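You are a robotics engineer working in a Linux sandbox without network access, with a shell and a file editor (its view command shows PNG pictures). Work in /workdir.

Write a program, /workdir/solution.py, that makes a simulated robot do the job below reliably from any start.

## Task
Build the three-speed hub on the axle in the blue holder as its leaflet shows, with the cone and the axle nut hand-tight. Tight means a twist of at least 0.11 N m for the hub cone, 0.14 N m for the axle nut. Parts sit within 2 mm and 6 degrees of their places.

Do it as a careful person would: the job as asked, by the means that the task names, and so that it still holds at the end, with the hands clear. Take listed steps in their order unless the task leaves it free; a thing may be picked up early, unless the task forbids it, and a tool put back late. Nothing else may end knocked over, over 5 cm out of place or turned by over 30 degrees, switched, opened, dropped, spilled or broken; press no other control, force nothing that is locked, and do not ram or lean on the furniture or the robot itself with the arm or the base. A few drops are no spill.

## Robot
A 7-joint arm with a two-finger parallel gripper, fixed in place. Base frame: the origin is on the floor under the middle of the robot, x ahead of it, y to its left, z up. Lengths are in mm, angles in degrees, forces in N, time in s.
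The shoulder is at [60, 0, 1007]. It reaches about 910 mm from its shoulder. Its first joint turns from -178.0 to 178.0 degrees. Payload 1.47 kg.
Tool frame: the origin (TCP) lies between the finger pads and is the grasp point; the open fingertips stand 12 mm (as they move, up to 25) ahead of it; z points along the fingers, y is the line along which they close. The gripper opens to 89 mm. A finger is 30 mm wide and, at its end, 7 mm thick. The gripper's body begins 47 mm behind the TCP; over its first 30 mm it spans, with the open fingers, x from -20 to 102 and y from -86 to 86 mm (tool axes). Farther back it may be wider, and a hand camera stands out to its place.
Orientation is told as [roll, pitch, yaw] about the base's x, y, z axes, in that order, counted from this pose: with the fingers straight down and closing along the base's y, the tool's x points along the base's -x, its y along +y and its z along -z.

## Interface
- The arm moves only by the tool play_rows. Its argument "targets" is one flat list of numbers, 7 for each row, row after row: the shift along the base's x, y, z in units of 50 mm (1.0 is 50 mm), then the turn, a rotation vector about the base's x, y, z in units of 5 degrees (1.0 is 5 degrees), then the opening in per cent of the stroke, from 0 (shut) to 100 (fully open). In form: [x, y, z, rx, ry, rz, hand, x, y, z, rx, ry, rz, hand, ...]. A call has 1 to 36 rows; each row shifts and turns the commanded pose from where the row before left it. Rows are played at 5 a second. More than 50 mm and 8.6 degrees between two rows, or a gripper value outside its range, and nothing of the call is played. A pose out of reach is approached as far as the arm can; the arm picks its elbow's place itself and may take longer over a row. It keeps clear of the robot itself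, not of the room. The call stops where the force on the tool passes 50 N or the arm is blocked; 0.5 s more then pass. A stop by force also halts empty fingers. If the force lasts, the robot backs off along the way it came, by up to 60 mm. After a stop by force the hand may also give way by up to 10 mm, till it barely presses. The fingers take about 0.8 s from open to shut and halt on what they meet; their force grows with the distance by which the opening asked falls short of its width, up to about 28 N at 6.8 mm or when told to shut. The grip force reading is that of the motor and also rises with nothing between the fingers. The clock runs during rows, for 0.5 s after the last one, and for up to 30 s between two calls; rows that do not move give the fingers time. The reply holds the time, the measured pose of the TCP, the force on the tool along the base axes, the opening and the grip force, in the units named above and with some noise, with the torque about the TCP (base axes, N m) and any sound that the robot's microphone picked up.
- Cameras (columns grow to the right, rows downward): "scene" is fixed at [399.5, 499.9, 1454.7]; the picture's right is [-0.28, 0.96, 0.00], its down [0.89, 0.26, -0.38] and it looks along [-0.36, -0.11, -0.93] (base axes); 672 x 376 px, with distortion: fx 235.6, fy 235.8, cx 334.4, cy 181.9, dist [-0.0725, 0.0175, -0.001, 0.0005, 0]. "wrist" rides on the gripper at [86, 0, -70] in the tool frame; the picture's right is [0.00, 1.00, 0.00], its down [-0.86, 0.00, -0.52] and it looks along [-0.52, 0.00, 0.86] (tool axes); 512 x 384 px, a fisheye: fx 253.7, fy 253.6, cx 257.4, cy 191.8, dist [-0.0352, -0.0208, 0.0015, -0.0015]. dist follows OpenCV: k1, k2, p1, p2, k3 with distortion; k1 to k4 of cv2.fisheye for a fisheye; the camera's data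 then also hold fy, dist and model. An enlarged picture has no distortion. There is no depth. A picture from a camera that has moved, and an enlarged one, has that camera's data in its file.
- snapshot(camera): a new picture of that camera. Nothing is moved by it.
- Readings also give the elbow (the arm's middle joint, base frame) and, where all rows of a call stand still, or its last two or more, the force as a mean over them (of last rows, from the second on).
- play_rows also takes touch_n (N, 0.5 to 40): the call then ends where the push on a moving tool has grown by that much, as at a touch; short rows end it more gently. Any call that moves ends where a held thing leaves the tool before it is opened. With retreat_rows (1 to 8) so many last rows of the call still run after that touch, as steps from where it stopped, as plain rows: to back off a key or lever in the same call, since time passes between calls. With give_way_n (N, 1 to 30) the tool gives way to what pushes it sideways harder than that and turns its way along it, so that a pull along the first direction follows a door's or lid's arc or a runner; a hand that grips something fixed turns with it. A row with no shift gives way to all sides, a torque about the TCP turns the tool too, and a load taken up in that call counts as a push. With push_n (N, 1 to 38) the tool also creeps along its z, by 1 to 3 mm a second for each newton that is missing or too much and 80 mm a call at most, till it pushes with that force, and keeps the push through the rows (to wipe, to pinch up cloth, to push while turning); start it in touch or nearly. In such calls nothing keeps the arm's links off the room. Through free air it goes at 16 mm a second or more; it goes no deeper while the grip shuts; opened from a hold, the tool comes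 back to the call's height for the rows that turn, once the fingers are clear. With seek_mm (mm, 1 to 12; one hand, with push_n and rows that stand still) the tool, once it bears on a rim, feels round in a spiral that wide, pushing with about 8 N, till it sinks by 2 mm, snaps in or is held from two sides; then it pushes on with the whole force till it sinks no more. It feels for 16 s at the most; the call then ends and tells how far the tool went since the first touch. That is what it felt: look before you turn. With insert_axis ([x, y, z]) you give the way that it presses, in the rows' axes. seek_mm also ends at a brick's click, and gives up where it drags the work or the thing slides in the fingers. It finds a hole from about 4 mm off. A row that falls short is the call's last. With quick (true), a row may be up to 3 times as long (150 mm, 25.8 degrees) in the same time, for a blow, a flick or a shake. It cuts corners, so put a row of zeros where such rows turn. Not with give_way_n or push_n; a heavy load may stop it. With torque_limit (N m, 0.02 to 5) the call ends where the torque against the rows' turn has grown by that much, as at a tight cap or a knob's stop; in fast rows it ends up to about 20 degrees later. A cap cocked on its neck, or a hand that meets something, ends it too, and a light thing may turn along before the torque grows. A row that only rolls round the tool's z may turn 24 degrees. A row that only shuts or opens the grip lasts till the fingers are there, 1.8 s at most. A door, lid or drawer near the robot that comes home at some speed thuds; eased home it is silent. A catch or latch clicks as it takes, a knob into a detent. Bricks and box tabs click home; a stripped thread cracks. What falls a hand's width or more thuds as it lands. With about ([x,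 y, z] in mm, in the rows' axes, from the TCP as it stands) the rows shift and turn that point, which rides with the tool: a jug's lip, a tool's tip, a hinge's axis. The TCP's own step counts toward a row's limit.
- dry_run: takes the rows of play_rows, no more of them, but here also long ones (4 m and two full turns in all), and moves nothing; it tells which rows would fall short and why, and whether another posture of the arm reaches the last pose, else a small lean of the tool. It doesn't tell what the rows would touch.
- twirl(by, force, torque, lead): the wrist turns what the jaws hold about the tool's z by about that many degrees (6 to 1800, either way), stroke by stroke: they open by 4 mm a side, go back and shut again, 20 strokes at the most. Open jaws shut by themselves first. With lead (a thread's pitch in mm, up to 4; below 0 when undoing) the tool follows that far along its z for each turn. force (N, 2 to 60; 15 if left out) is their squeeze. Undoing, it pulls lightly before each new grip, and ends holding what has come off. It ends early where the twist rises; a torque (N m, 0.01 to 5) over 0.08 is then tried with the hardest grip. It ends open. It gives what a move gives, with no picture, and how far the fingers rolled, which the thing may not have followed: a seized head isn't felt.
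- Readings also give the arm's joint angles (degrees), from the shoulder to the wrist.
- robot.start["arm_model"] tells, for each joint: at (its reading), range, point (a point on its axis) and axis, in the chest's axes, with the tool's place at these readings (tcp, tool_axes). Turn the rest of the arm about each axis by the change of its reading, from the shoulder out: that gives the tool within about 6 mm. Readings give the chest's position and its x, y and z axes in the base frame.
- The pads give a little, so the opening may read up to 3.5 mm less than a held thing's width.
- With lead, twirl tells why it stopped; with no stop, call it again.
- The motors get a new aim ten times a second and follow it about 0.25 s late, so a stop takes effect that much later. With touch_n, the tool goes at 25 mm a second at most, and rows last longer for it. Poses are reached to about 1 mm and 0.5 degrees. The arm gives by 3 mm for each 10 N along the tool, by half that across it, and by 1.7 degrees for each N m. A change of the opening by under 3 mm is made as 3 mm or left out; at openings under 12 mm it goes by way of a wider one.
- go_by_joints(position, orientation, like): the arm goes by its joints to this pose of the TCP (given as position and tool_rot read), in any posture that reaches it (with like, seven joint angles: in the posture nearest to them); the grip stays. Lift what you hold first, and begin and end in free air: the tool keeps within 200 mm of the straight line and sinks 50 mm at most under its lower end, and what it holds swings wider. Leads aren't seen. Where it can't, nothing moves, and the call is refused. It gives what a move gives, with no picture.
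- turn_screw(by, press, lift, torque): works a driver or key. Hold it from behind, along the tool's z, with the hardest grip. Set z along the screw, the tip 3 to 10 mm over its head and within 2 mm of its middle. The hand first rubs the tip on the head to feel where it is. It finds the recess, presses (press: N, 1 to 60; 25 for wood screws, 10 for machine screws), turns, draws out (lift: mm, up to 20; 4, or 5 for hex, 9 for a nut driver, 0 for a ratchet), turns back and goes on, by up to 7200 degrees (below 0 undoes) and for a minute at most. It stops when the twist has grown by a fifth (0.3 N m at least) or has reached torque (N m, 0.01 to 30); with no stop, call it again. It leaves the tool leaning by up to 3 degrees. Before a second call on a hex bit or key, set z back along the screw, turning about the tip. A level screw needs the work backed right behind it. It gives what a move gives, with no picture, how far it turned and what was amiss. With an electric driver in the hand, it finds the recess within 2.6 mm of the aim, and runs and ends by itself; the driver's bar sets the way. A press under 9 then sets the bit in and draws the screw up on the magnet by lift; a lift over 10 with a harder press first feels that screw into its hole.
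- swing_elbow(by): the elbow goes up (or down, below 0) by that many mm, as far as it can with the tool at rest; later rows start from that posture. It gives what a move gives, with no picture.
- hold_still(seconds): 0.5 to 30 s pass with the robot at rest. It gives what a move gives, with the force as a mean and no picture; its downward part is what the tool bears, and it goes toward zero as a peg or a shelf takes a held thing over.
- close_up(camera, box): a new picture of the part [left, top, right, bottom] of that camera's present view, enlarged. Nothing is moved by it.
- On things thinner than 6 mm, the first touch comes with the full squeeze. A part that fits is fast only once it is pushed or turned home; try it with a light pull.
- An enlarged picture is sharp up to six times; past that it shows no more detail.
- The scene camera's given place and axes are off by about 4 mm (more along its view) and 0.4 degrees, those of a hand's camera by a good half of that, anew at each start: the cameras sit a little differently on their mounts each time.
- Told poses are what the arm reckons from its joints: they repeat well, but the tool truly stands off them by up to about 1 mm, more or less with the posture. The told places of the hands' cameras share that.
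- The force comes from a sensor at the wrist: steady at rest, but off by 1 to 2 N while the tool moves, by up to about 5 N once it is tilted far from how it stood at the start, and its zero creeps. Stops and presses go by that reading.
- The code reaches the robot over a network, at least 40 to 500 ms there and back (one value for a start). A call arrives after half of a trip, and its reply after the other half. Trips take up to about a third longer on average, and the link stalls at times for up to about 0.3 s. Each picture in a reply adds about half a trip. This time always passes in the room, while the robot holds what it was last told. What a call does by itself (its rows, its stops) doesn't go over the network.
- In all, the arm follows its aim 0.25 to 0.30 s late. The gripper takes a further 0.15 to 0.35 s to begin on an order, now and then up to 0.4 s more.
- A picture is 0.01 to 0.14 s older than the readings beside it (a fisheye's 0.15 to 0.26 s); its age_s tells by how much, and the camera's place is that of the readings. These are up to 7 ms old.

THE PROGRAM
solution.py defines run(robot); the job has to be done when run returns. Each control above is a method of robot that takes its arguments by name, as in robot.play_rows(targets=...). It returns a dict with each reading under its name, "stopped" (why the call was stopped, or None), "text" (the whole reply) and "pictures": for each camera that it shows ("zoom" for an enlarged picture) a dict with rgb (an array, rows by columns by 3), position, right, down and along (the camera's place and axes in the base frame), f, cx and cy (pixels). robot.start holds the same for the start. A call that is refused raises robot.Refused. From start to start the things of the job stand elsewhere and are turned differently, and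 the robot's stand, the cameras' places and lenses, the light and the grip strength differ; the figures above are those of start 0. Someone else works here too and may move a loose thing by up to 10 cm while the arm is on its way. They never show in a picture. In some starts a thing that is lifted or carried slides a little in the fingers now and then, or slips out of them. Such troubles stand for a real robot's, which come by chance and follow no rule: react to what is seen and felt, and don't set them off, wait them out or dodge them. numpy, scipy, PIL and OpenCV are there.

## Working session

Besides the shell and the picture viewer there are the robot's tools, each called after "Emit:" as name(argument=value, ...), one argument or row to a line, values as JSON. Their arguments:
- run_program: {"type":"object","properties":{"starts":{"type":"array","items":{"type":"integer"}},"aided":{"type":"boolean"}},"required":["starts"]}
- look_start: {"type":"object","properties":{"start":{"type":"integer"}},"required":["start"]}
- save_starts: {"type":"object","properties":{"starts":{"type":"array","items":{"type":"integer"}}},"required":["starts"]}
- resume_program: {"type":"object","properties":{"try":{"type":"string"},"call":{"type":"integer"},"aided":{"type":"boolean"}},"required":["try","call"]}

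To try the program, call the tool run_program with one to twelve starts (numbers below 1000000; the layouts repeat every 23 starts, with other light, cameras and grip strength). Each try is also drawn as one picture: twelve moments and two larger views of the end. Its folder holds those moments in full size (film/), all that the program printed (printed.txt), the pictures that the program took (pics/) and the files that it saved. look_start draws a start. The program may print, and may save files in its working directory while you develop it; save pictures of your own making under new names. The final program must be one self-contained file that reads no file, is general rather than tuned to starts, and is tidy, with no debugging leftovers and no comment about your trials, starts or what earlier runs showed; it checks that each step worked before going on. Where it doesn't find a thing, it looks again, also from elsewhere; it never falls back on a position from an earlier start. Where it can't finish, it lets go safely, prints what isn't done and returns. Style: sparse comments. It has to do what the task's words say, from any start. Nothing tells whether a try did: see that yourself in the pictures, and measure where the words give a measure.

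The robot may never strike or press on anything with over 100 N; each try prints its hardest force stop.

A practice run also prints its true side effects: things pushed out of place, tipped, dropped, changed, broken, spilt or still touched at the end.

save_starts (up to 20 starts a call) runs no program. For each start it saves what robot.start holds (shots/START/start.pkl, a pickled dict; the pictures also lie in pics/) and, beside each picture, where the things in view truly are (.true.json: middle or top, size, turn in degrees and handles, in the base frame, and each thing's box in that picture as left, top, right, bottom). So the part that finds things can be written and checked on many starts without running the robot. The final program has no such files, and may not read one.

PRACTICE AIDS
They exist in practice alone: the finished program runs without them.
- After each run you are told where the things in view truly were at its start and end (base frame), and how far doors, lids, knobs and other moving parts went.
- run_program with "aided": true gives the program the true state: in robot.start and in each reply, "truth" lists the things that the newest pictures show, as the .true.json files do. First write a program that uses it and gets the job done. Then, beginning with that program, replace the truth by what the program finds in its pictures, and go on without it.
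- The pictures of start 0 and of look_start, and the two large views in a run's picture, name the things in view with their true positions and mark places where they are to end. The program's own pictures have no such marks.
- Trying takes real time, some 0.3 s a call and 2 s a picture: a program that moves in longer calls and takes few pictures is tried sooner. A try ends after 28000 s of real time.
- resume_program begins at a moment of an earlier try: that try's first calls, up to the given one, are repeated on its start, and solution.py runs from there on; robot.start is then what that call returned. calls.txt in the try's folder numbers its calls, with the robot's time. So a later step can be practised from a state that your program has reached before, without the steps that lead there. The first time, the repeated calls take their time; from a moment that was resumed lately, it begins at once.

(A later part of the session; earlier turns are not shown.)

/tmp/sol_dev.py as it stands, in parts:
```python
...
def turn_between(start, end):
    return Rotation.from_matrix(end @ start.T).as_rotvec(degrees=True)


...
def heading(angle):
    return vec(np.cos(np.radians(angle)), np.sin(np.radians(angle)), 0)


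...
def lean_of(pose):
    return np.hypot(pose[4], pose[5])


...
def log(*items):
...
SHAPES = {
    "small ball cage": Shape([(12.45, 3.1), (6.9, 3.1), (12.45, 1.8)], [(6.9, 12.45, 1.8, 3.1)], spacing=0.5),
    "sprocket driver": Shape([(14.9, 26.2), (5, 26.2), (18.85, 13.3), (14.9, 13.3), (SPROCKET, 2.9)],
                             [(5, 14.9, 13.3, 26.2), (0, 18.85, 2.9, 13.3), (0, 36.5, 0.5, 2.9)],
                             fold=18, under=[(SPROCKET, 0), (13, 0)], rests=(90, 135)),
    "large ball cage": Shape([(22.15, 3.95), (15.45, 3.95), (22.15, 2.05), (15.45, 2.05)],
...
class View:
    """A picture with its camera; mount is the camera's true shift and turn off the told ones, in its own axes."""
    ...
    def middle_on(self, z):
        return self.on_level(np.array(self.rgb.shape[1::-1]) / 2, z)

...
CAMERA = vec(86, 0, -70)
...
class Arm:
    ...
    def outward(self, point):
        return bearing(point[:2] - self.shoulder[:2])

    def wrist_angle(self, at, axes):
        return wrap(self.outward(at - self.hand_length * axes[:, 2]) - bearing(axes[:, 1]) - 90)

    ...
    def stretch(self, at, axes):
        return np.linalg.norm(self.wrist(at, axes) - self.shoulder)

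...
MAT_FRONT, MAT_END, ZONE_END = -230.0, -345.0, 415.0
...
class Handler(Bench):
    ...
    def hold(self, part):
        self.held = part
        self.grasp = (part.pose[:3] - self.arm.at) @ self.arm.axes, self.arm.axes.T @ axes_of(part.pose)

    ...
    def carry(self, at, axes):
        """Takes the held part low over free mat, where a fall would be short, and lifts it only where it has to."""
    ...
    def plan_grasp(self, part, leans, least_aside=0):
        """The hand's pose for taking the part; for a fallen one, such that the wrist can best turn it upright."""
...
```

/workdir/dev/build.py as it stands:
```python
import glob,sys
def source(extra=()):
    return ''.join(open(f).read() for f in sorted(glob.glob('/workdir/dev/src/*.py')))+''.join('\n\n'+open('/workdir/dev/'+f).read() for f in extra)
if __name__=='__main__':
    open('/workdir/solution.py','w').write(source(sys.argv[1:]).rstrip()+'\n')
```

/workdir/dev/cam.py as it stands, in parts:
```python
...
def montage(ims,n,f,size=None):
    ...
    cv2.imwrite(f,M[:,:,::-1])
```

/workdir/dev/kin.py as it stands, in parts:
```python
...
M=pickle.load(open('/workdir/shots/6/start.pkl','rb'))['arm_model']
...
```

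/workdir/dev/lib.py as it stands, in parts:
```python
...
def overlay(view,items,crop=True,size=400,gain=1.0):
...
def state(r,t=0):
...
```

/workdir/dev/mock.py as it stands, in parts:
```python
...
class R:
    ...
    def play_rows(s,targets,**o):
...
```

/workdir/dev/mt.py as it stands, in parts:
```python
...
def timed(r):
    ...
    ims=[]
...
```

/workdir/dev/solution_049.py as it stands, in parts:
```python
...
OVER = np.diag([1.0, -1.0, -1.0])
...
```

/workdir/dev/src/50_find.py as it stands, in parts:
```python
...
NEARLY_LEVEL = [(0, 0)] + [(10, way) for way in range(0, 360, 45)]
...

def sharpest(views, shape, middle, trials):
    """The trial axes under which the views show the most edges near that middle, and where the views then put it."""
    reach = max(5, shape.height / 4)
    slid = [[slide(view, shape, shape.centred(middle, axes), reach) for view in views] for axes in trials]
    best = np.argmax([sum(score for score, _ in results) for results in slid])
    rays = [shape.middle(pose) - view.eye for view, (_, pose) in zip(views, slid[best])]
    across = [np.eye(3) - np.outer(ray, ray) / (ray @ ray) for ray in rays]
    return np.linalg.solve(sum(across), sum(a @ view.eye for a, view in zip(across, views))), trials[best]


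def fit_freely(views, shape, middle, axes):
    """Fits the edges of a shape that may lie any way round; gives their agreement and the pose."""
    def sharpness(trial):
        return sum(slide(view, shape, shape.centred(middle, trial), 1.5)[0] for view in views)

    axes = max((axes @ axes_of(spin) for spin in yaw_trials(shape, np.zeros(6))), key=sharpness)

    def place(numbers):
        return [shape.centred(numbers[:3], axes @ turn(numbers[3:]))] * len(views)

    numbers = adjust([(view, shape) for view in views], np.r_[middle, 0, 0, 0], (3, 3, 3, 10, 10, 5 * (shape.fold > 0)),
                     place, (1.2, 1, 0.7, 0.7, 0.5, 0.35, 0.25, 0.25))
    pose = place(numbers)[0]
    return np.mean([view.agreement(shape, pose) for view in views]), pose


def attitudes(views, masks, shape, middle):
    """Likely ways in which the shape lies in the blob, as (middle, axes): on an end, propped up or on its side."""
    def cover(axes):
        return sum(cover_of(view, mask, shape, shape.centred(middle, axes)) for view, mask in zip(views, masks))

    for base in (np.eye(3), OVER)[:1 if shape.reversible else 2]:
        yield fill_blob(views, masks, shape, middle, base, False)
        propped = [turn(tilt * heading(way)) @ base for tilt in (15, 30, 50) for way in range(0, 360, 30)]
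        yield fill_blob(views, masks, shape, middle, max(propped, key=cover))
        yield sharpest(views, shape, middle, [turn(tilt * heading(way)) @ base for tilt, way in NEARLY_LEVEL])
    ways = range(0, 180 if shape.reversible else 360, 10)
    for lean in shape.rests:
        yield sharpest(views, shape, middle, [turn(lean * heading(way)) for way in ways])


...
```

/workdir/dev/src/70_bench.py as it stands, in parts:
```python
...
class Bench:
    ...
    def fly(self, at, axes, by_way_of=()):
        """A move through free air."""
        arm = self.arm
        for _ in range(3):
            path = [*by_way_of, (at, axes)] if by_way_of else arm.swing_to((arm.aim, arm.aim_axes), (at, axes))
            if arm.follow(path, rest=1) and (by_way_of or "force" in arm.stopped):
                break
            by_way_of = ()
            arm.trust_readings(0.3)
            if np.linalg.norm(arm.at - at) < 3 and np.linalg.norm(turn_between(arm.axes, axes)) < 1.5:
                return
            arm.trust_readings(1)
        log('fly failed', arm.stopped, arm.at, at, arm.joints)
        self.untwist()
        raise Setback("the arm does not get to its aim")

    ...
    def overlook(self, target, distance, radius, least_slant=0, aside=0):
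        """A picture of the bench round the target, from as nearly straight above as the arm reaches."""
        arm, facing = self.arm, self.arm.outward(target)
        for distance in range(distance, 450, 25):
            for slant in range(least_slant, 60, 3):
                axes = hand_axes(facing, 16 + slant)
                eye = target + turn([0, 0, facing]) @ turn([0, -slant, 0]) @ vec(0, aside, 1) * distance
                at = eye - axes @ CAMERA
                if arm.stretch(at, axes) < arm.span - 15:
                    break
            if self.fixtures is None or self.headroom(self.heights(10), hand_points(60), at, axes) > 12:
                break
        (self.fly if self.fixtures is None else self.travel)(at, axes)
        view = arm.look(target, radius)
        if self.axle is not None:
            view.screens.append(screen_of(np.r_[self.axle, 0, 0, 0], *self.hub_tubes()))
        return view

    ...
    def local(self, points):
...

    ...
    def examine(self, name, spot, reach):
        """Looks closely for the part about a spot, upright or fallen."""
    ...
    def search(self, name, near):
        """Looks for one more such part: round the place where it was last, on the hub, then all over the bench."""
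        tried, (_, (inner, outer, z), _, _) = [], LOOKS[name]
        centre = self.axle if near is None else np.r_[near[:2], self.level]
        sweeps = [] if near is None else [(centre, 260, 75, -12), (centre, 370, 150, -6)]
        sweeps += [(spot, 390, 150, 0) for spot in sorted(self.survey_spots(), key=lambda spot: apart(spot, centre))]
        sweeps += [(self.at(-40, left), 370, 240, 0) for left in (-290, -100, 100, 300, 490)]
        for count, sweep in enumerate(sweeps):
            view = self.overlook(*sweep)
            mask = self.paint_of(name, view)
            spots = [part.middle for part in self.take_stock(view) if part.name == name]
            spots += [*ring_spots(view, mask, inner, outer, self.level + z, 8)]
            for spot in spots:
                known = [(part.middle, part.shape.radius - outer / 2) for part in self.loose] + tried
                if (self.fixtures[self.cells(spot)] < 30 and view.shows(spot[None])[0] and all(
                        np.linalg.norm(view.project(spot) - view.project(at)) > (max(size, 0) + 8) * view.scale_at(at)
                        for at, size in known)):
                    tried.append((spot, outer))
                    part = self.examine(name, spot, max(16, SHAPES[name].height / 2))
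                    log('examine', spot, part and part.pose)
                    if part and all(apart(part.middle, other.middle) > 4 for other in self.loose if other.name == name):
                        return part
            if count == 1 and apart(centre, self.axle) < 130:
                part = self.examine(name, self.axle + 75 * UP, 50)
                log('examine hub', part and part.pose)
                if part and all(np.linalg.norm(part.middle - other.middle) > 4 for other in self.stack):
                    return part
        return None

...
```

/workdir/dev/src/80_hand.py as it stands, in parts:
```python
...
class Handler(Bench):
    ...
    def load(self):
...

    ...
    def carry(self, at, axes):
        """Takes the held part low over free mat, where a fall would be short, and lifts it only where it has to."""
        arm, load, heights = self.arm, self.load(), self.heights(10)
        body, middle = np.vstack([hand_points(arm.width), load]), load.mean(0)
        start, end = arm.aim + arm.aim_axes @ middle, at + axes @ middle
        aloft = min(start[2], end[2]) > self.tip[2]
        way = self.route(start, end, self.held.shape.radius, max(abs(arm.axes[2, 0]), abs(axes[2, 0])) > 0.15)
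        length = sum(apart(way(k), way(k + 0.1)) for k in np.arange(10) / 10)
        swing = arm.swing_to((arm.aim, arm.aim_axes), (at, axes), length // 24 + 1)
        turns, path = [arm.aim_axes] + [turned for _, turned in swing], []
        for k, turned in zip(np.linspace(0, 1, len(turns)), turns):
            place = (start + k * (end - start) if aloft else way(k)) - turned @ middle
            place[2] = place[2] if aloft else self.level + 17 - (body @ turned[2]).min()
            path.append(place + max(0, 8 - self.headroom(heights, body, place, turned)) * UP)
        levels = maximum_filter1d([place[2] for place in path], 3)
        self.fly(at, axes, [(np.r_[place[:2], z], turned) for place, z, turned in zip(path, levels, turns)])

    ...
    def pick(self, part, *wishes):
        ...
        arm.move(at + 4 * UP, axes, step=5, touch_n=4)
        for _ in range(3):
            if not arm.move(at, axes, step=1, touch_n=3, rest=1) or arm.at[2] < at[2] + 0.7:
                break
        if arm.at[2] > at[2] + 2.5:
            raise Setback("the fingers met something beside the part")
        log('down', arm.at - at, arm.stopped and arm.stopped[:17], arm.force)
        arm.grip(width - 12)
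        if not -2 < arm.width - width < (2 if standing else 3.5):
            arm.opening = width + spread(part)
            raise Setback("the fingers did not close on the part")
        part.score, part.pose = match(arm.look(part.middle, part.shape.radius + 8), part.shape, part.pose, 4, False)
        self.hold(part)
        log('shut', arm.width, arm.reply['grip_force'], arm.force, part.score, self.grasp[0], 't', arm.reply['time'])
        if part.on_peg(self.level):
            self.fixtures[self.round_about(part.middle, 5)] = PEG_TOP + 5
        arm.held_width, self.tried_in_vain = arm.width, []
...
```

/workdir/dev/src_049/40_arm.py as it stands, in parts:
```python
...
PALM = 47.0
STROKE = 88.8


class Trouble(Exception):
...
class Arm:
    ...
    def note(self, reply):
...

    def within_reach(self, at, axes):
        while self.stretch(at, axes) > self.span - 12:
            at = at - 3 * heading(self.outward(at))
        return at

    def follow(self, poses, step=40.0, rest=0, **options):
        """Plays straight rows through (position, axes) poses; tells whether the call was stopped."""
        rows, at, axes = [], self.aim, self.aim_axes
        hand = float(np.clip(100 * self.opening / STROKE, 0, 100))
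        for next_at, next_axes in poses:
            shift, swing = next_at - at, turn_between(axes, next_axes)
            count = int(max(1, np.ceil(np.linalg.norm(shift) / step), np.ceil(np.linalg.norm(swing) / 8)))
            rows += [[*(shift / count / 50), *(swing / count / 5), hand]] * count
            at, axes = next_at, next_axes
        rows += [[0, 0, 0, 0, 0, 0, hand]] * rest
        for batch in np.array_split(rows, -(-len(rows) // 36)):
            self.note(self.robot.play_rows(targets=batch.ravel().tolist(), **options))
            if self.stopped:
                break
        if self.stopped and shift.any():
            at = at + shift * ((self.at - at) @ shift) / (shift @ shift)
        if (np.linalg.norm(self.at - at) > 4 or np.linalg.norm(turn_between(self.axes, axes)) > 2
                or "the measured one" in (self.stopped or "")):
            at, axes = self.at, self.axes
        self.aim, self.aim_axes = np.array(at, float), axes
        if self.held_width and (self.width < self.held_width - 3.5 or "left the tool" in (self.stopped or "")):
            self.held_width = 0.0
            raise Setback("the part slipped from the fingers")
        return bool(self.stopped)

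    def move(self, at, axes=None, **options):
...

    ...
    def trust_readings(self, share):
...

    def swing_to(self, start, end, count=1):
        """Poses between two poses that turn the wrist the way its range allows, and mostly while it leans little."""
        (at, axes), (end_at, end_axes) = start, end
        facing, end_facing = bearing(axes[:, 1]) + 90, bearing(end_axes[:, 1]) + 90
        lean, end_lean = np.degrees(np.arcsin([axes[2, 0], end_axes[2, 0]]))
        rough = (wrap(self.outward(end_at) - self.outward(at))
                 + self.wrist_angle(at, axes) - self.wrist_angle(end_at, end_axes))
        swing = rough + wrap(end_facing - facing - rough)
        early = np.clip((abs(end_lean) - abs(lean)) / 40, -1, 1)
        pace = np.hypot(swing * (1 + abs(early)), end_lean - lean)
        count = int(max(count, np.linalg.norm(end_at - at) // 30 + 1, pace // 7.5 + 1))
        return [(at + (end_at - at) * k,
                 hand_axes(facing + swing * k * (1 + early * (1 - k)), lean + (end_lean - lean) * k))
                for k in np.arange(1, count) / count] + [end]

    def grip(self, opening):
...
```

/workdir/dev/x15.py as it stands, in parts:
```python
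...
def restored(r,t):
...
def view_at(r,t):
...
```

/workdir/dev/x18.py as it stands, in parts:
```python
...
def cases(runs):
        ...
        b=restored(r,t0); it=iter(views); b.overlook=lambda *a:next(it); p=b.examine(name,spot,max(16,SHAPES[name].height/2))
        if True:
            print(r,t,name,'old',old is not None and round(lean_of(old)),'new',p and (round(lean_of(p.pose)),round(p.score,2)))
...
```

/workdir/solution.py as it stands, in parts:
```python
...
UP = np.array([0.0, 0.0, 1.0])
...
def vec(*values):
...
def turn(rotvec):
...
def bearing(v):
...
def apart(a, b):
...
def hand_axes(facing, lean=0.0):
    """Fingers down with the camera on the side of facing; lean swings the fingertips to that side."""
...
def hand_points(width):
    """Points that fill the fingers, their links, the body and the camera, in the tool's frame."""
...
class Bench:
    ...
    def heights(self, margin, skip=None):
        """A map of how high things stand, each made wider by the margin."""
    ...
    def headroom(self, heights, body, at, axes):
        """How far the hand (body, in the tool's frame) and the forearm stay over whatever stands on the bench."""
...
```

View /tmp/a.png

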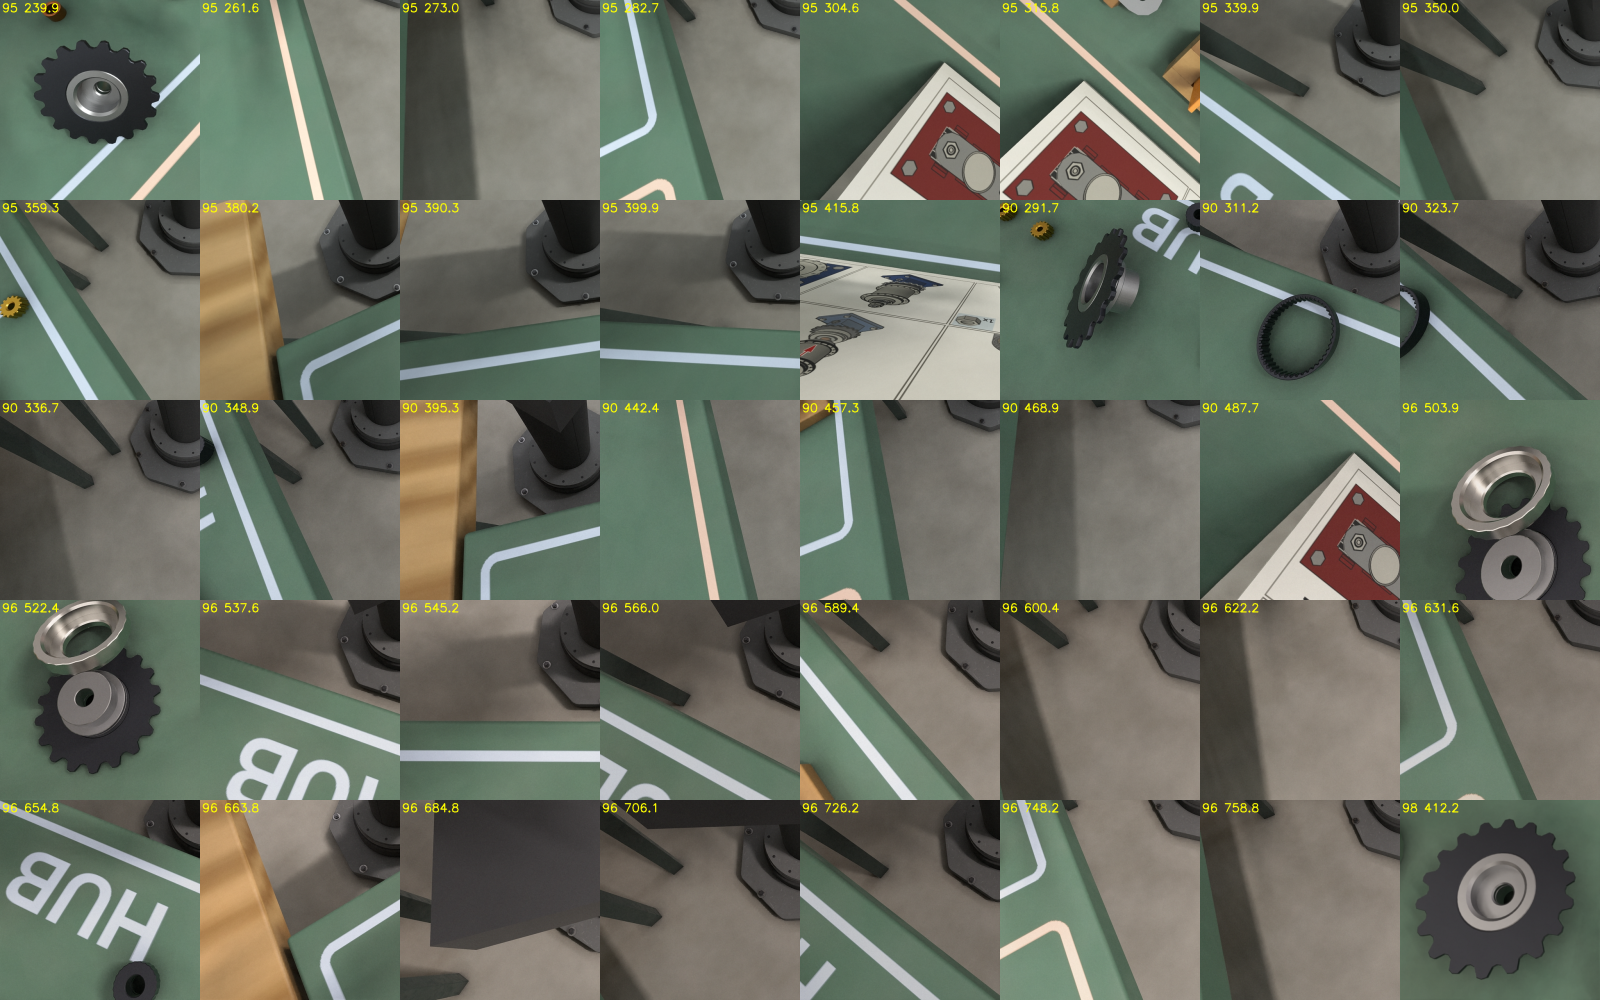

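```bash
cd /workdir/dev; ls ../runs/050_start96/film; awk '$2>205 && $2<252' ../runs/050_start96/calls.txt | tr '\n' ';'; echo; grep "fly failed" ../runs/050_start96/log.txt | head -2 | cut -c1-420; sed -n 1,30p kin.py; cat ../runs/050_start96/printed.txt | tail -5 | cut -c1-300
```

```text
00_0s.png
01_32s.png
02_58s.png
03_110s.png
04_151s.png
05_199s.png
06_266s.png
07_332s.png
08_414s.png
09_522s.png
10_655s.png
11_768s.png
78 205.4 s play_rows;79 205.7 s close_up;80 208.3 s play_rows;81 210.2 s play_rows;82 212.1 s play_rows;83 214.1 s play_rows;84 214.4 s close_up;85 215.9 s play_rows;86 221.0 s play_rows;87 225.1 s play_rows;88 226.4 s play_rows;89 227.7 s go_by_joints;90 229.1 s play_rows;91 230.3 s play_rows;92 231.7 s go_by_joints;93 235.6 s play_rows;94 239.1 s play_rows;95 241.0 s play_rows;96 242.6 s play_rows;97 244.8 s play_rows;98 245.8 s play_rows;99 246.9 s play_rows;100 248.4 s play_rows;101 250.7 s go_by_joints;
fly failed stopped in row 17: the force on the tool passed its limit at 58 N (the readings are from after the stop); the commanded pose is now the measured one [380.70 539.20 800.60] [511.11 341.77 784.14] [47.30 37.80 7.20 95.90 28.10 42.70 -90.90]
fly failed stopped in row 2: the force on the tool passed its limit at 50 N (the readings are from after the stop); the commanded pose is now the measured one [379.60 536.90 815.50] [489.23 399.88 803.24] [47.60 36.70 6.50 94.60 26.30 46.40 -87.40]
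from lib import *
M=pickle.load(open('/workdir/shots/6/start.pkl','rb'))['arm_model']
def fk(q):
    R=np.eye(3); t=np.zeros(3); P=[];A=[]
    for i in range(7):
        p=np.array(M['point'][i]); a=np.array(M['axis'][i]); P.append(R@p+t); A.append(R@a)
        r=turn(a*(q[i]-M['at'][i])); t=t+R@(p-r@p); R=R@r
    tcp=R@np.array(M['tcp'])+t
    J=np.array([np.r_[np.cross(a,tcp-p)/1000,a] for p,a in zip(P,A)]).T
    return tcp,J,np.array(P),np.array(A)
if __name__=='__main__':
    np.set_printoptions(precision=3)
    print(M['range'])
    for q in ([24,-3.5,-3.3,148,-4,-2.6,3],[87,1,0,146,-3,-6,3],[83,-4,5,154,2,-7,-2],[83,8,3,138,-3,-4,2],[85,20,1,120,-3,1,2],[81,1,6,139,0,11,-1],[82,0,5,129,0,51,0],[0,0,0,148,0,0,0]):
        tcp,J,P,A=fk(q); u,s,v=np.linalg.svd(J); print(q,s[-3:],v[-1])
    print(P.round(),A.round(2))
hub shell ok 1; sprocket driver False TROUBLE the arm does not get to its aim; planet carrier ok 3; ball ring True TROUBLE the ball ring was not found; 
```

```bash
cd /workdir/dev; md5sum ../solution.py solution_049.py; cat > x24.py <<'EOF'
from x15 import *
from kin import M
np.set_printoptions(precision=1,suppress=True)
def tool(q):
    R=np.eye(3); t=np.zeros(3)
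    for i in range(7):
        p=np.array(M['point'][i]); a=np.array(M['axis'][i]); r=turn(a*(q[i]-M['at'][i])); t=t+R@(p-r@p); R=R@r
    return R@np.array(M['tcp'])+t+vec(0,0,1006.9), R@hand_axes(180)
b=restored('050_start96',192)
for q in ([47.3,37.8,7.2,95.9,28.1,42.7,-90.9],[47.6,36.7,6.5,94.6,26.3,46.4,-87.4]):
    at,ax=tool(q); print(at,'facing',bearing(ax[:,1])+90,'lean',np.degrees(np.arcsin(ax[2,0])))
    for z in (0,60,100,151): print('  axle',z,(b.axle+z*UP-at)@ax)
    print(b.headroom(b.heights(10),hand_points(30),at,ax))
print(b.axle,[(p.name,p.pose[:2]) for p in b.loose if apart(p.pose,at)<130])
EOF
python3 x24.py
```

```text
7d261e838ece3b6ba8e2f6677536550e  ../solution.py
7d261e838ece3b6ba8e2f6677536550e  solution_049.py
[380.5 539.2 800.6] facing 123.46206855917356 lean 23.993402645461224
  axle 0 [-58.8 -53.1  40.3]
  axle 60 [-34.4 -54.1 -14.5]
  axle 100 [-18.2 -54.7 -51. ]
  axle 151 [  2.6 -55.6 -97.6]
-73.56638384708958
[380.1 536.3 815. ] facing 122.5651572607717 lean 22.92620790778778
  axle 0 [-63.1 -47.9  56.6]
  axle 60 [-39.7 -50.9   1.4]
  axle 100 [-24.1 -52.8 -35.3]
  axle 151 [ -4.2 -55.3 -82.3]
-57.17861051279476
[356.  478.2 740.7] [('planet gear', array([267. , 584.5])), ('planet gear', array([427.5, 526.8]))]
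```

```bash
cd /workdir/dev; cat >> x24.py <<'EOF'
print()
arm=b.arm; part=next(p for p in b.loose if p.name=='sprocket driver'); v=view_at('050_start96',214.4)
at0,ax0=b.plan_grasp(part,[-50,-44],30); b.loose.remove(part); arm.at,arm.axes=at0,ax0; arm.width=30; b.hold(part)
print(at0,bearing(ax0[:,1])+90,b.grasp[0],v.eye-ax0@CAMERA)
arm.aim=arm.at=at0+14*UP; arm.aim_axes=ax0; T=vec(511.11,341.77,784.14)
for aside in (-70,-40,40,70):
    def fly(at,axes,path):
        i=np.argmin([apart(p,vec(380.5,539.2,0)) for p,_ in path]); p,a=path[i]
        print(aside,len(path),'nearest',i,p,round(bearing(a[:,1])+90),round(np.degrees(np.arcsin(a[2,0]))))
        print('  over',[int(arm.stretch(p,a)-arm.span) for p,a in path[::2]]); print('  wrist',[int(arm.wrist_angle(p,a)) for p,a in path[::2]]); print('  z',[int(p[2]-740) for p,a in path[::2]])
    b.fly=fly; b.carry(T,hand_axes(arm.outward(T)+aside,72))
EOF
python3 x24.py | tail -17; grep -A3 "STEP sprocket" ../runs/050_start96/log.txt | cut -c1-160
```

```text
[230.1 763.7 783.3] 206.95720900283618 [23.2 -0.  36.7] [230.1 764.  781.8]
-70 58 nearest 39 [356.5 519.7 928.3] 7 35
  over [-32, 1, 32, 56, 72, 77, 73, 61, 41, 16, -11, -41, -71, -99, -124, -146, -163, -172, -182, -182, -186, -190, -194, -195, -194, -192, -191, -191, -189]
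  wrist [-118, -104, -91, -80, -69, -59, -49, -40, -30, -21, -13, -4, 4, 13, 22, 31, 39, 47, 55, 62, 69, 75, 80, 84, 88, 90, 92, 93, 94]
  z [61, 65, 67, 70, 72, 74, 76, 78, 79, 80, 80, 81, 81, 81, 80, 80, 78, 137, 138, 181, 188, 184, 169, 151, 162, 169, 169, 158, 143]
-40 52 nearest 24 [351.3 527.4 870.5] 72 11
  over [-32, -11, 6, 18, 22, 18, 6, -12, -37, -67, -98, -130, -156, -178, -203, -228, -251, -270, -289, -299, -305, -299, -296, -291, -284, -278]
  wrist [-118, -105, -93, -83, -73, -64, -56, -48, -40, -33, -25, -18, -11, -4, 3, 10, 17, 24, 31, 37, 43, 48, 52, 56, 58, 60]
  z [62, 65, 68, 71, 74, 76, 77, 79, 80, 80, 82, 87, 130, 174, 188, 188, 188, 181, 150, 151, 140, 62, 59, 55, 51, 53]
40 35 nearest 17 [365.9 532.9 908.6] 119 14
  over [-32, -19, -11, -10, -18, -34, -58, -86, -114, -134, -168, -200, -233, -263, -276, -282, -287, -284]
  wrist [-118, -107, -98, -90, -83, -78, -73, -69, -65, -62, -60, -59, -58, -58, -58, -59, -60, -61]
  z [62, 67, 72, 75, 78, 80, 81, 85, 120, 185, 188, 197, 184, 72, 63, 58, 78, 85]
70 29 nearest 18 [371.6 546.1 887.7] 127 31
  over [-32, -5, 12, 18, 12, -5, -32, -65, -96, -127, -159, -180, -196, -190, -172]
  wrist [-118, -108, -99, -93, -87, -83, -80, -78, -77, -77, -79, -81, -85, -89, -94]
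  z [63, 69, 74, 77, 80, 81, 81, 80, 122, 147, 147, 176, 74, 54, 47]
STEP sprocket driver 13.31 t=192.5
near sprocket driver 0.41 [236.79 765.57 740.70 8.74 0.00 0.00] [89 62 -8 56 -43 45 -93]
down [0.87 0.63 0.45] None [0.80 -1.70 0.60]
shut 30.00 25.70 [1.20 -1.50 0.50] 0.33 [24.18 -0.28 35.86] t 214.10
```

```bash
cd /workdir; cat > solution.py <<'EOF'
def run(robot):
    out = [0, 0.8, 0, 0, 0, 0, 100] * 10
    back = [0, -0.8, 0, 0, 0, 0, 100] * 10
    r = robot.play_rows(targets=out + back)
    print(r["position"], r["stopped"], "|", r["text"][:330].replace("\n", " ; "))
    r = robot.play_rows(targets=[0, -0.8, 0, 0, 0, 0, 100] * 2)
    print(r["position"], r["stopped"], r["time"])
EOF
```

```text
(no output)
```

Emit:
run_program(
  starts=[0],
)

```text
start 0: the program ran to its end; ended at 5 s after 2 calls; force stops 0; side effects: none; picture: runs/051_start0/film.png
truly, at the start (base frame, mm): small ball cage middle [418.0, 605.0, 761.0], turned -98.0 degrees; sprocket driver middle [525.0, 671.0, 753.0], turned -114.0 degrees; large ball cage middle [591.0, 569.0, 743.0], turned 91.0 degrees; ball ring middle [690.0, 379.0, 747.0], turned -100.0 degrees; clutch sleeve middle [703.0, 222.0, 745.0], turned 151.0 degrees; sliding clutch middle [677.0, 510.0, 744.0], turned 27.0 degrees; planet carrier middle [575.0, 460.0, 751.0], turned -56.0 degrees; sun gear middle [649.0, 456.0, 744.0], turned -156.0 degrees; planet gear middle [665.0, 277.0, 744.0], turned 56.0 degrees; gear ring middle [538.0, 196.0, 746.0], turned 117.0 degrees; carrier cover middle [491.0, 359.0, 745.0], turned -55.0 degrees; thrust washer middle [405.0, 514.0, 760.0], turned -98.0 degrees; hub shell middle [654.0, 87.0, 774.0], turned -158.0 degrees; small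 ball cage middle [411.0, 560.0, 761.0], turned -98.0 degrees; lock washer middle [399.0, 468.0, 760.0], turned -98.0 degrees; hub cone middle [472.0, 296.0, 747.0], turned 66.0 degrees
truly, at the end (base frame, mm): small ball cage middle [418.0, 605.0, 761.0], turned -98.0 degrees; sprocket driver middle [525.0, 671.0, 753.0], turned -114.0 degrees; large ball cage middle [591.0, 569.0, 743.0], turned 91.0 degrees; ball ring middle [690.0, 379.0, 747.0], turned -100.0 degrees; clutch sleeve middle [703.0, 222.0, 745.0], turned 151.0 degrees; sliding clutch middle [677.0, 510.0, 744.0], turned 27.0 degrees; planet carrier middle [575.0, 460.0, 751.0], turned -56.0 degrees; sun gear middle [649.0, 456.0, 744.0], turned -156.0 degrees; planet gear middle [665.0, 277.0, 744.0], turned 56.0 degrees; gear ring middle [538.0, 196.0, 746.0], turned 117.0 degrees; carrier cover middle [491.0, 359.0, 745.0], turned -55.0 degrees; thrust washer middle [405.0, 514.0, 760.0], turned -98.0 degrees; hub shell middle [654.0, 87.0, 774.0], turned -158.0 degrees; small ball cage middle [411.0, 560.0, 761.0], turned -98.0 degrees; lock washer middle [399.0, 468.0, 760.0], turned -98.0 degrees; hub cone middle [472.0, 296.0, 747.0], turned 66.0 degrees
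[134.8, 593.3, 1145.6] None | time: 2.4 ; position: [134.8, 593.3, 1145.6] ; tool_rot: [0.0, 0.0, 0.0] ; force: [-0.1, -0.3, -0.1] ; ft_torque: [0.03, -0.03, 0.0] ; grip_width: 88.9 ; grip_force: 0.1 ; joint angles: [81.9, 44.0, 4.0, 21.9, -3.1, 114.2, -96.5] ; elbow: [89.9, 239.1, 1181.0] ; out of reach, approached as far as the arm can: row 4 (row 4: the arm is stretched; s
[134.5, 513.8, 1145.1] None 4.7
```

```bash
cd /workdir; cp dev/solution_049.py solution.py
```

```text
(no output)
```

```bash
cd /workdir/dev; cat > e2.py <<'EOF'
def sub(p,a,b):
    p='/workdir/dev/src/'+p; s=open(p).read(); assert s.count(a)==1,(p,a,s.count(a)); open(p,'w').write(s.replace(a,b))
EOF
python3 - <<'EOF'
from e2 import sub
sub('40_arm.py','''    def within_reach(self, at, axes):
        while self.stretch(at, axes) > self.span - 12:
            at = at - 3 * heading(self.outward(at))
        return at
''','''    def within_reach(self, at, axes, spare=12.0):
        """The nearest place, inward or outward, at which the arm is neither stretched nor folded up."""
        way = heading(self.outward(at)) * (1 if self.stretch(at, axes) < FOLDED else -1)
        places = (at + shift * way for shift in range(0, 400, 3))
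        return next((place for place in places if FOLDED <= self.stretch(place, axes) <= self.span - spare), at)
''')
sub('40_arm.py','STROKE = 88.8\n','STROKE = 88.8\nFOLDED = 220.0\n')
sub('40_arm.py','''        for batch in np.array_split(rows, -(-len(rows) // 36)):
            self.note(self.robot.play_rows(targets=batch.ravel().tolist(), **options))
            if self.stopped:
                break
''','''        for batch in np.array_split(rows, -(-len(rows) // 36)):
            self.note(self.robot.play_rows(targets=batch.ravel().tolist(), **options))
            self.aim = self.aim + 50 * batch[:, :3].sum(0)
            if 'out of reach' in self.reply['text']: log('SHORT', self.at, self.aim, np.int32(self.joints), self.stretch(self.at, self.axes) - self.span, self.reply['text'].split('as the arm can')[-1][:60].replace(chr(10), ' '))
            # A row that falls short ends the call without counting as a stop.
            if self.stopped or np.linalg.norm(self.at - self.aim) > 10:
                break
''')
sub('40_arm.py','''        return [(at + (end_at - at) * k,
                 hand_axes(facing + swing * k * (1 + early * (1 - k)), lean + (end_lean - lean) * k))
                for k in np.arange(1, count) / count] + [end]
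''','''        poses = []
        for k in np.arange(1, count) / count:
            turned = hand_axes(facing + swing * k * (1 + early * (1 - k)), lean + (end_lean - lean) * k)
            poses.append((self.within_reach(at + (end_at - at) * k, turned, 6), turned))
        return poses + [end]
''')
sub('70_bench.py','''        """A move through free air."""
        arm = self.arm
        for _ in range(3):
            path = [*by_way_of, (at, axes)] if by_way_of else arm.swing_to((arm.aim, arm.aim_axes), (at, axes))
            if arm.follow(path, rest=1) and (by_way_of or "force" in arm.stopped):
                break
            by_way_of = ()
            arm.trust_readings(0.3)
            if np.linalg.norm(arm.at - at) < 3 and np.linalg.norm(turn_between(arm.axes, axes)) < 1.5:
                return
            arm.trust_readings(1)
''','''        """A move through free air. Where the arm falls short it keeps to its path; where it is stopped it backs off."""
        arm = self.arm
        for _ in range(3):
            start = arm.aim, arm.aim_axes
            path = [*by_way_of, (at, axes)] if by_way_of else arm.swing_to(start, (at, axes))
            stopped = arm.follow(path, rest=1)
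            gaps = [max(np.linalg.norm(arm.at - place), 2 * np.linalg.norm(turn_between(arm.axes, turned)))
                    for place, turned in path]
            if stopped and (by_way_of or "force" in arm.stopped):
                log('BUMP', arm.stopped, arm.at)
                arm.move(*[start, *path][np.argmin(gaps)], step=10)
                break
            arm.trust_readings(0.3)
            if gaps[-1] < 3:
                return
            by_way_of = by_way_of[np.argmin(gaps) + 1:]
            arm.trust_readings(1)
''')
sub('70_bench.py','''        (self.fly if self.fixtures is None else self.travel)(at, axes)
''','''        (self.fly if self.fixtures is None else self.travel)(arm.within_reach(at, axes), axes)
''')
sub('80_hand.py','''            path.append(place + max(0''','''            place = arm.within_reach(place, turned, 6)
            path.append(place + max(0''')
sub('80_hand.py','if not -2 < arm.width - width < (2 if standing else 3.5):','if abs(arm.width - width) >= (2 if standing else 2 + width / 30 if arm.width < width else 3.5):')
sub('80_hand.py','if abs(arm.width - width) >= (2 if standing else 2 + width / 30 if arm.width < width else 3.5):','if not -max(2, width / 18) < arm.width - width < (2 if standing else 3.5):')
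sub('70_bench.py','''            for spot in spots:
''','''            for spot in (spot for spot in spots if self.local(spot)[0] > MAT_FRONT - 10):
''')
EOF
python3 build.py; cat > x25.py <<'EOF'
"""examine() on the saved pairs that show tipped big parts"""
from x18 import *
WANT={'050_start95':(239.9,),'050_start90':(291.7,),'050_start96':(503.9,),'050_start98':(547.7,839.1,1136.4)}
def all_cases(runs):
    for r,t0,t,name,spot,old,views in cases(runs):
        if old is not None or t in WANT.get(r,()): yield r,t0,t,name,spot,old,views
    m=state('050_start96')[1]['mount']; T=dict(timed('049_start96'))
    for a,c in ((1057.5,1060.6),(1109.9,1113.0)):
        views=[View(load(T[k]),m) for k in (a,c)]; yield '050_start96',67,a,'hub shell',np.mean([v.middle_on(795.7) for v in views],0),None,views
def one(c):
    r,t0,t,name,spot,old,views=C[c]; t00=time.process_time()
    b=restored(r,t0); it=iter(views); b.overlook=lambda *a:next(it); p=b.examine(name,spot,max(16,SHAPES[name].height/2))
    im=overlay(views[0],[(p.shape,p.pose)] if p else [],size=260); im=np.ascontiguousarray(im); cv2.putText(im,str(c),(5,25),0,.8,(255,255,0),2)
    return f"{c} {r[-2:]} {t} {name} old {old is not None and round(lean_of(old))} new {p and (round(lean_of(p.pose)),round(float(p.score),2))} {time.process_time()-t00:.0f}s",im
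if __name__=='__main__':
    import multiprocessing as mp
    C=list(all_cases(sys.argv[1:] or WANT)); R=mp.Pool(os.cpu_count()).map(one,range(len(C)),1)
    print('\n'.join(r[0] for r in R)); montage([r[1] for r in R],6,'/tmp/a.png',260)
EOF
nproc; time OMP_NUM_THREADS=1 OPENBLAS_NUM_THREADS=1 timeout 560 python3 x25.py
```

```text
2multiprocessing.pool.RemoteTraceback: 
"""
Traceback (most recent call last):
  File "/workdir/dev/x25.py", line 13, in one
    im=overlay(views[0],[(p.shape,p.pose)] if p else [],size=260); im=np.ascontiguousarray(im); cv2.putText(im,str(c),(5,25),0,.8,(255,255,0),2)
  File "/workdir/dev/lib.py", line 11, in overlay
    P=[view.outline(s,p)[1] for s,p in items]; A=np.vstack(P)
                                                 ~~~~~~~~~^^^
ValueError: need at least one array to concatenate
"""

The above exception was the direct cause of the following exception:

Traceback (most recent call last):
  File "/workdir/dev/x25.py", line 17, in <module>
    C=list(all_cases(sys.argv[1:] or WANT)); R=mp.Pool(os.cpu_count()).map(one,range(len(C)),1)
                                               ~~~~~~~~~~~~~~~~~~~~~~~~~~~^^^^^^^^^^^^^^^^^^^^^
ValueError: need at least one array to concatenate

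real	0m42.031s
user	1m18.651s
sys	0m0.637s
```

View /tmp/a.png

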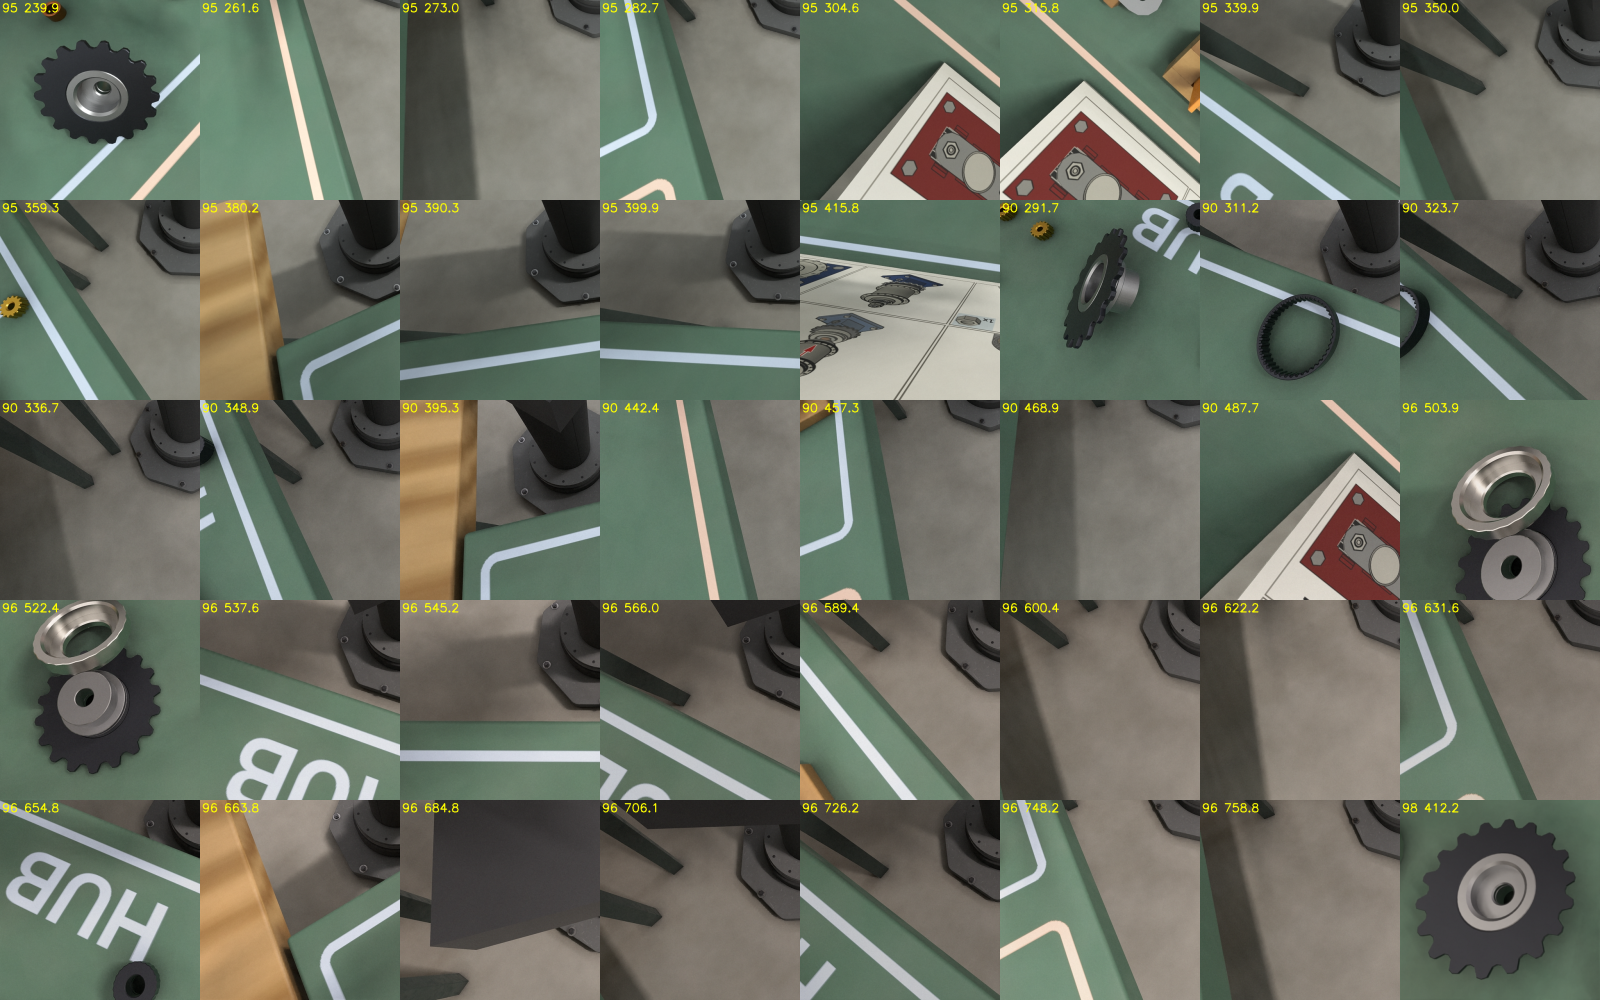

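```bash
cd /workdir/dev; sed -i 's/im=overlay(views\[0\],\[(p.shape,p.pose)\] if p else \[\],size=260);/im=overlay(views[0],[(p.shape,p.pose)],size=260) if p else cv2.resize(views[0].rgb[::-1,::-1],(260,260));/' x25.py; sed -i 's/if True:/if p:/' x18.py; python3 - <<'EOF'
from e2 import sub
sub('50_find.py','''def sharpest(views, shape, middle, trials):''','''def sharpest(views, shape, middle, trials, reach):''')
sub('50_find.py','''    reach = max(5, shape.height / 4)
    slid =''','''    slid =''')
sub('50_find.py','''key=sharpness)

''','''key=sharpness)
    nudges = [vec(*way) - 1 for way in np.ndindex(3, 3, 3) if shape.fold or way[2] == 1]
    for step in (6, 6, 3, 2) if shape.radius > 20 else ():
        middle, axes = sharpest(views, shape, middle, [axes @ turn(step * nudge) for nudge in nudges], step)

''')
sub('50_find.py','''    for base in (np.eye(3), OVER)[:1 if shape.reversible else 2]:
''','''    reach = max(5, shape.height / 3)
    for base in (np.eye(3), OVER)[:1 if shape.reversible else 2]:
''')
sub('50_find.py','for tilt, way in NEARLY_LEVEL])','for tilt, way in NEARLY_LEVEL], reach)')
sub('50_find.py','for way in ways])','for way in ways], reach)')
EOF
python3 build.py; rm -f /tmp/a.png; time OMP_NUM_THREADS=1 OPENBLAS_NUM_THREADS=1 timeout 560 python3 x25.py 2>&1 | tail -40; cp solution_049.py ../solution.py
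```

```text
0 95 110.3 hub shell old 90 new (89, 0.8) 12s
1 95 205.8 sprocket driver old 134 new (133, 0.72) 13s
2 95 239.9 sprocket driver old False new (134, 0.73) 12s
3 90 251.2 sprocket driver old 133 new (133, 0.75) 12s
4 90 291.7 sprocket driver old False new (133, 0.72) 12s
5 96 127.5 hub shell old 89 new (88, 0.76) 6s
6 96 458.6 ball ring old 180 new (179, 0.9) 4s
7 96 503.9 ball ring old False new (157, 0.8) 4s
8 98 104.6 hub shell old 90 new (89, 0.81) 12s
9 98 210.2 sprocket driver old 135 new (135, 0.78) 13s
10 98 247.4 sprocket driver old 134 new (134, 0.78) 12s
11 98 285.9 sprocket driver old 135 new (134, 0.79) 12s
12 98 324.6 sprocket driver old 135 new (133, 0.76) 13s
13 98 421.7 planet carrier old 144 new (132, 0.98) 11s
14 98 448.5 planet carrier old 137 new (132, 0.98) 11s
15 98 547.7 ball ring old False new (136, 0.82) 4s
16 98 673.0 ball ring old 137 new (137, 0.85) 4s
17 98 839.1 hub shell old False new (90, 0.83) 11s
18 98 1136.4 hub shell old False new (89, 0.81) 11s
19 96 1057.5 hub shell old False new (180, 0.86) 8s
20 96 1109.9 hub shell old False new (144, 0.75) 7s
real	1m48.044s
user	3m28.960s
sys	0m0.358s
```

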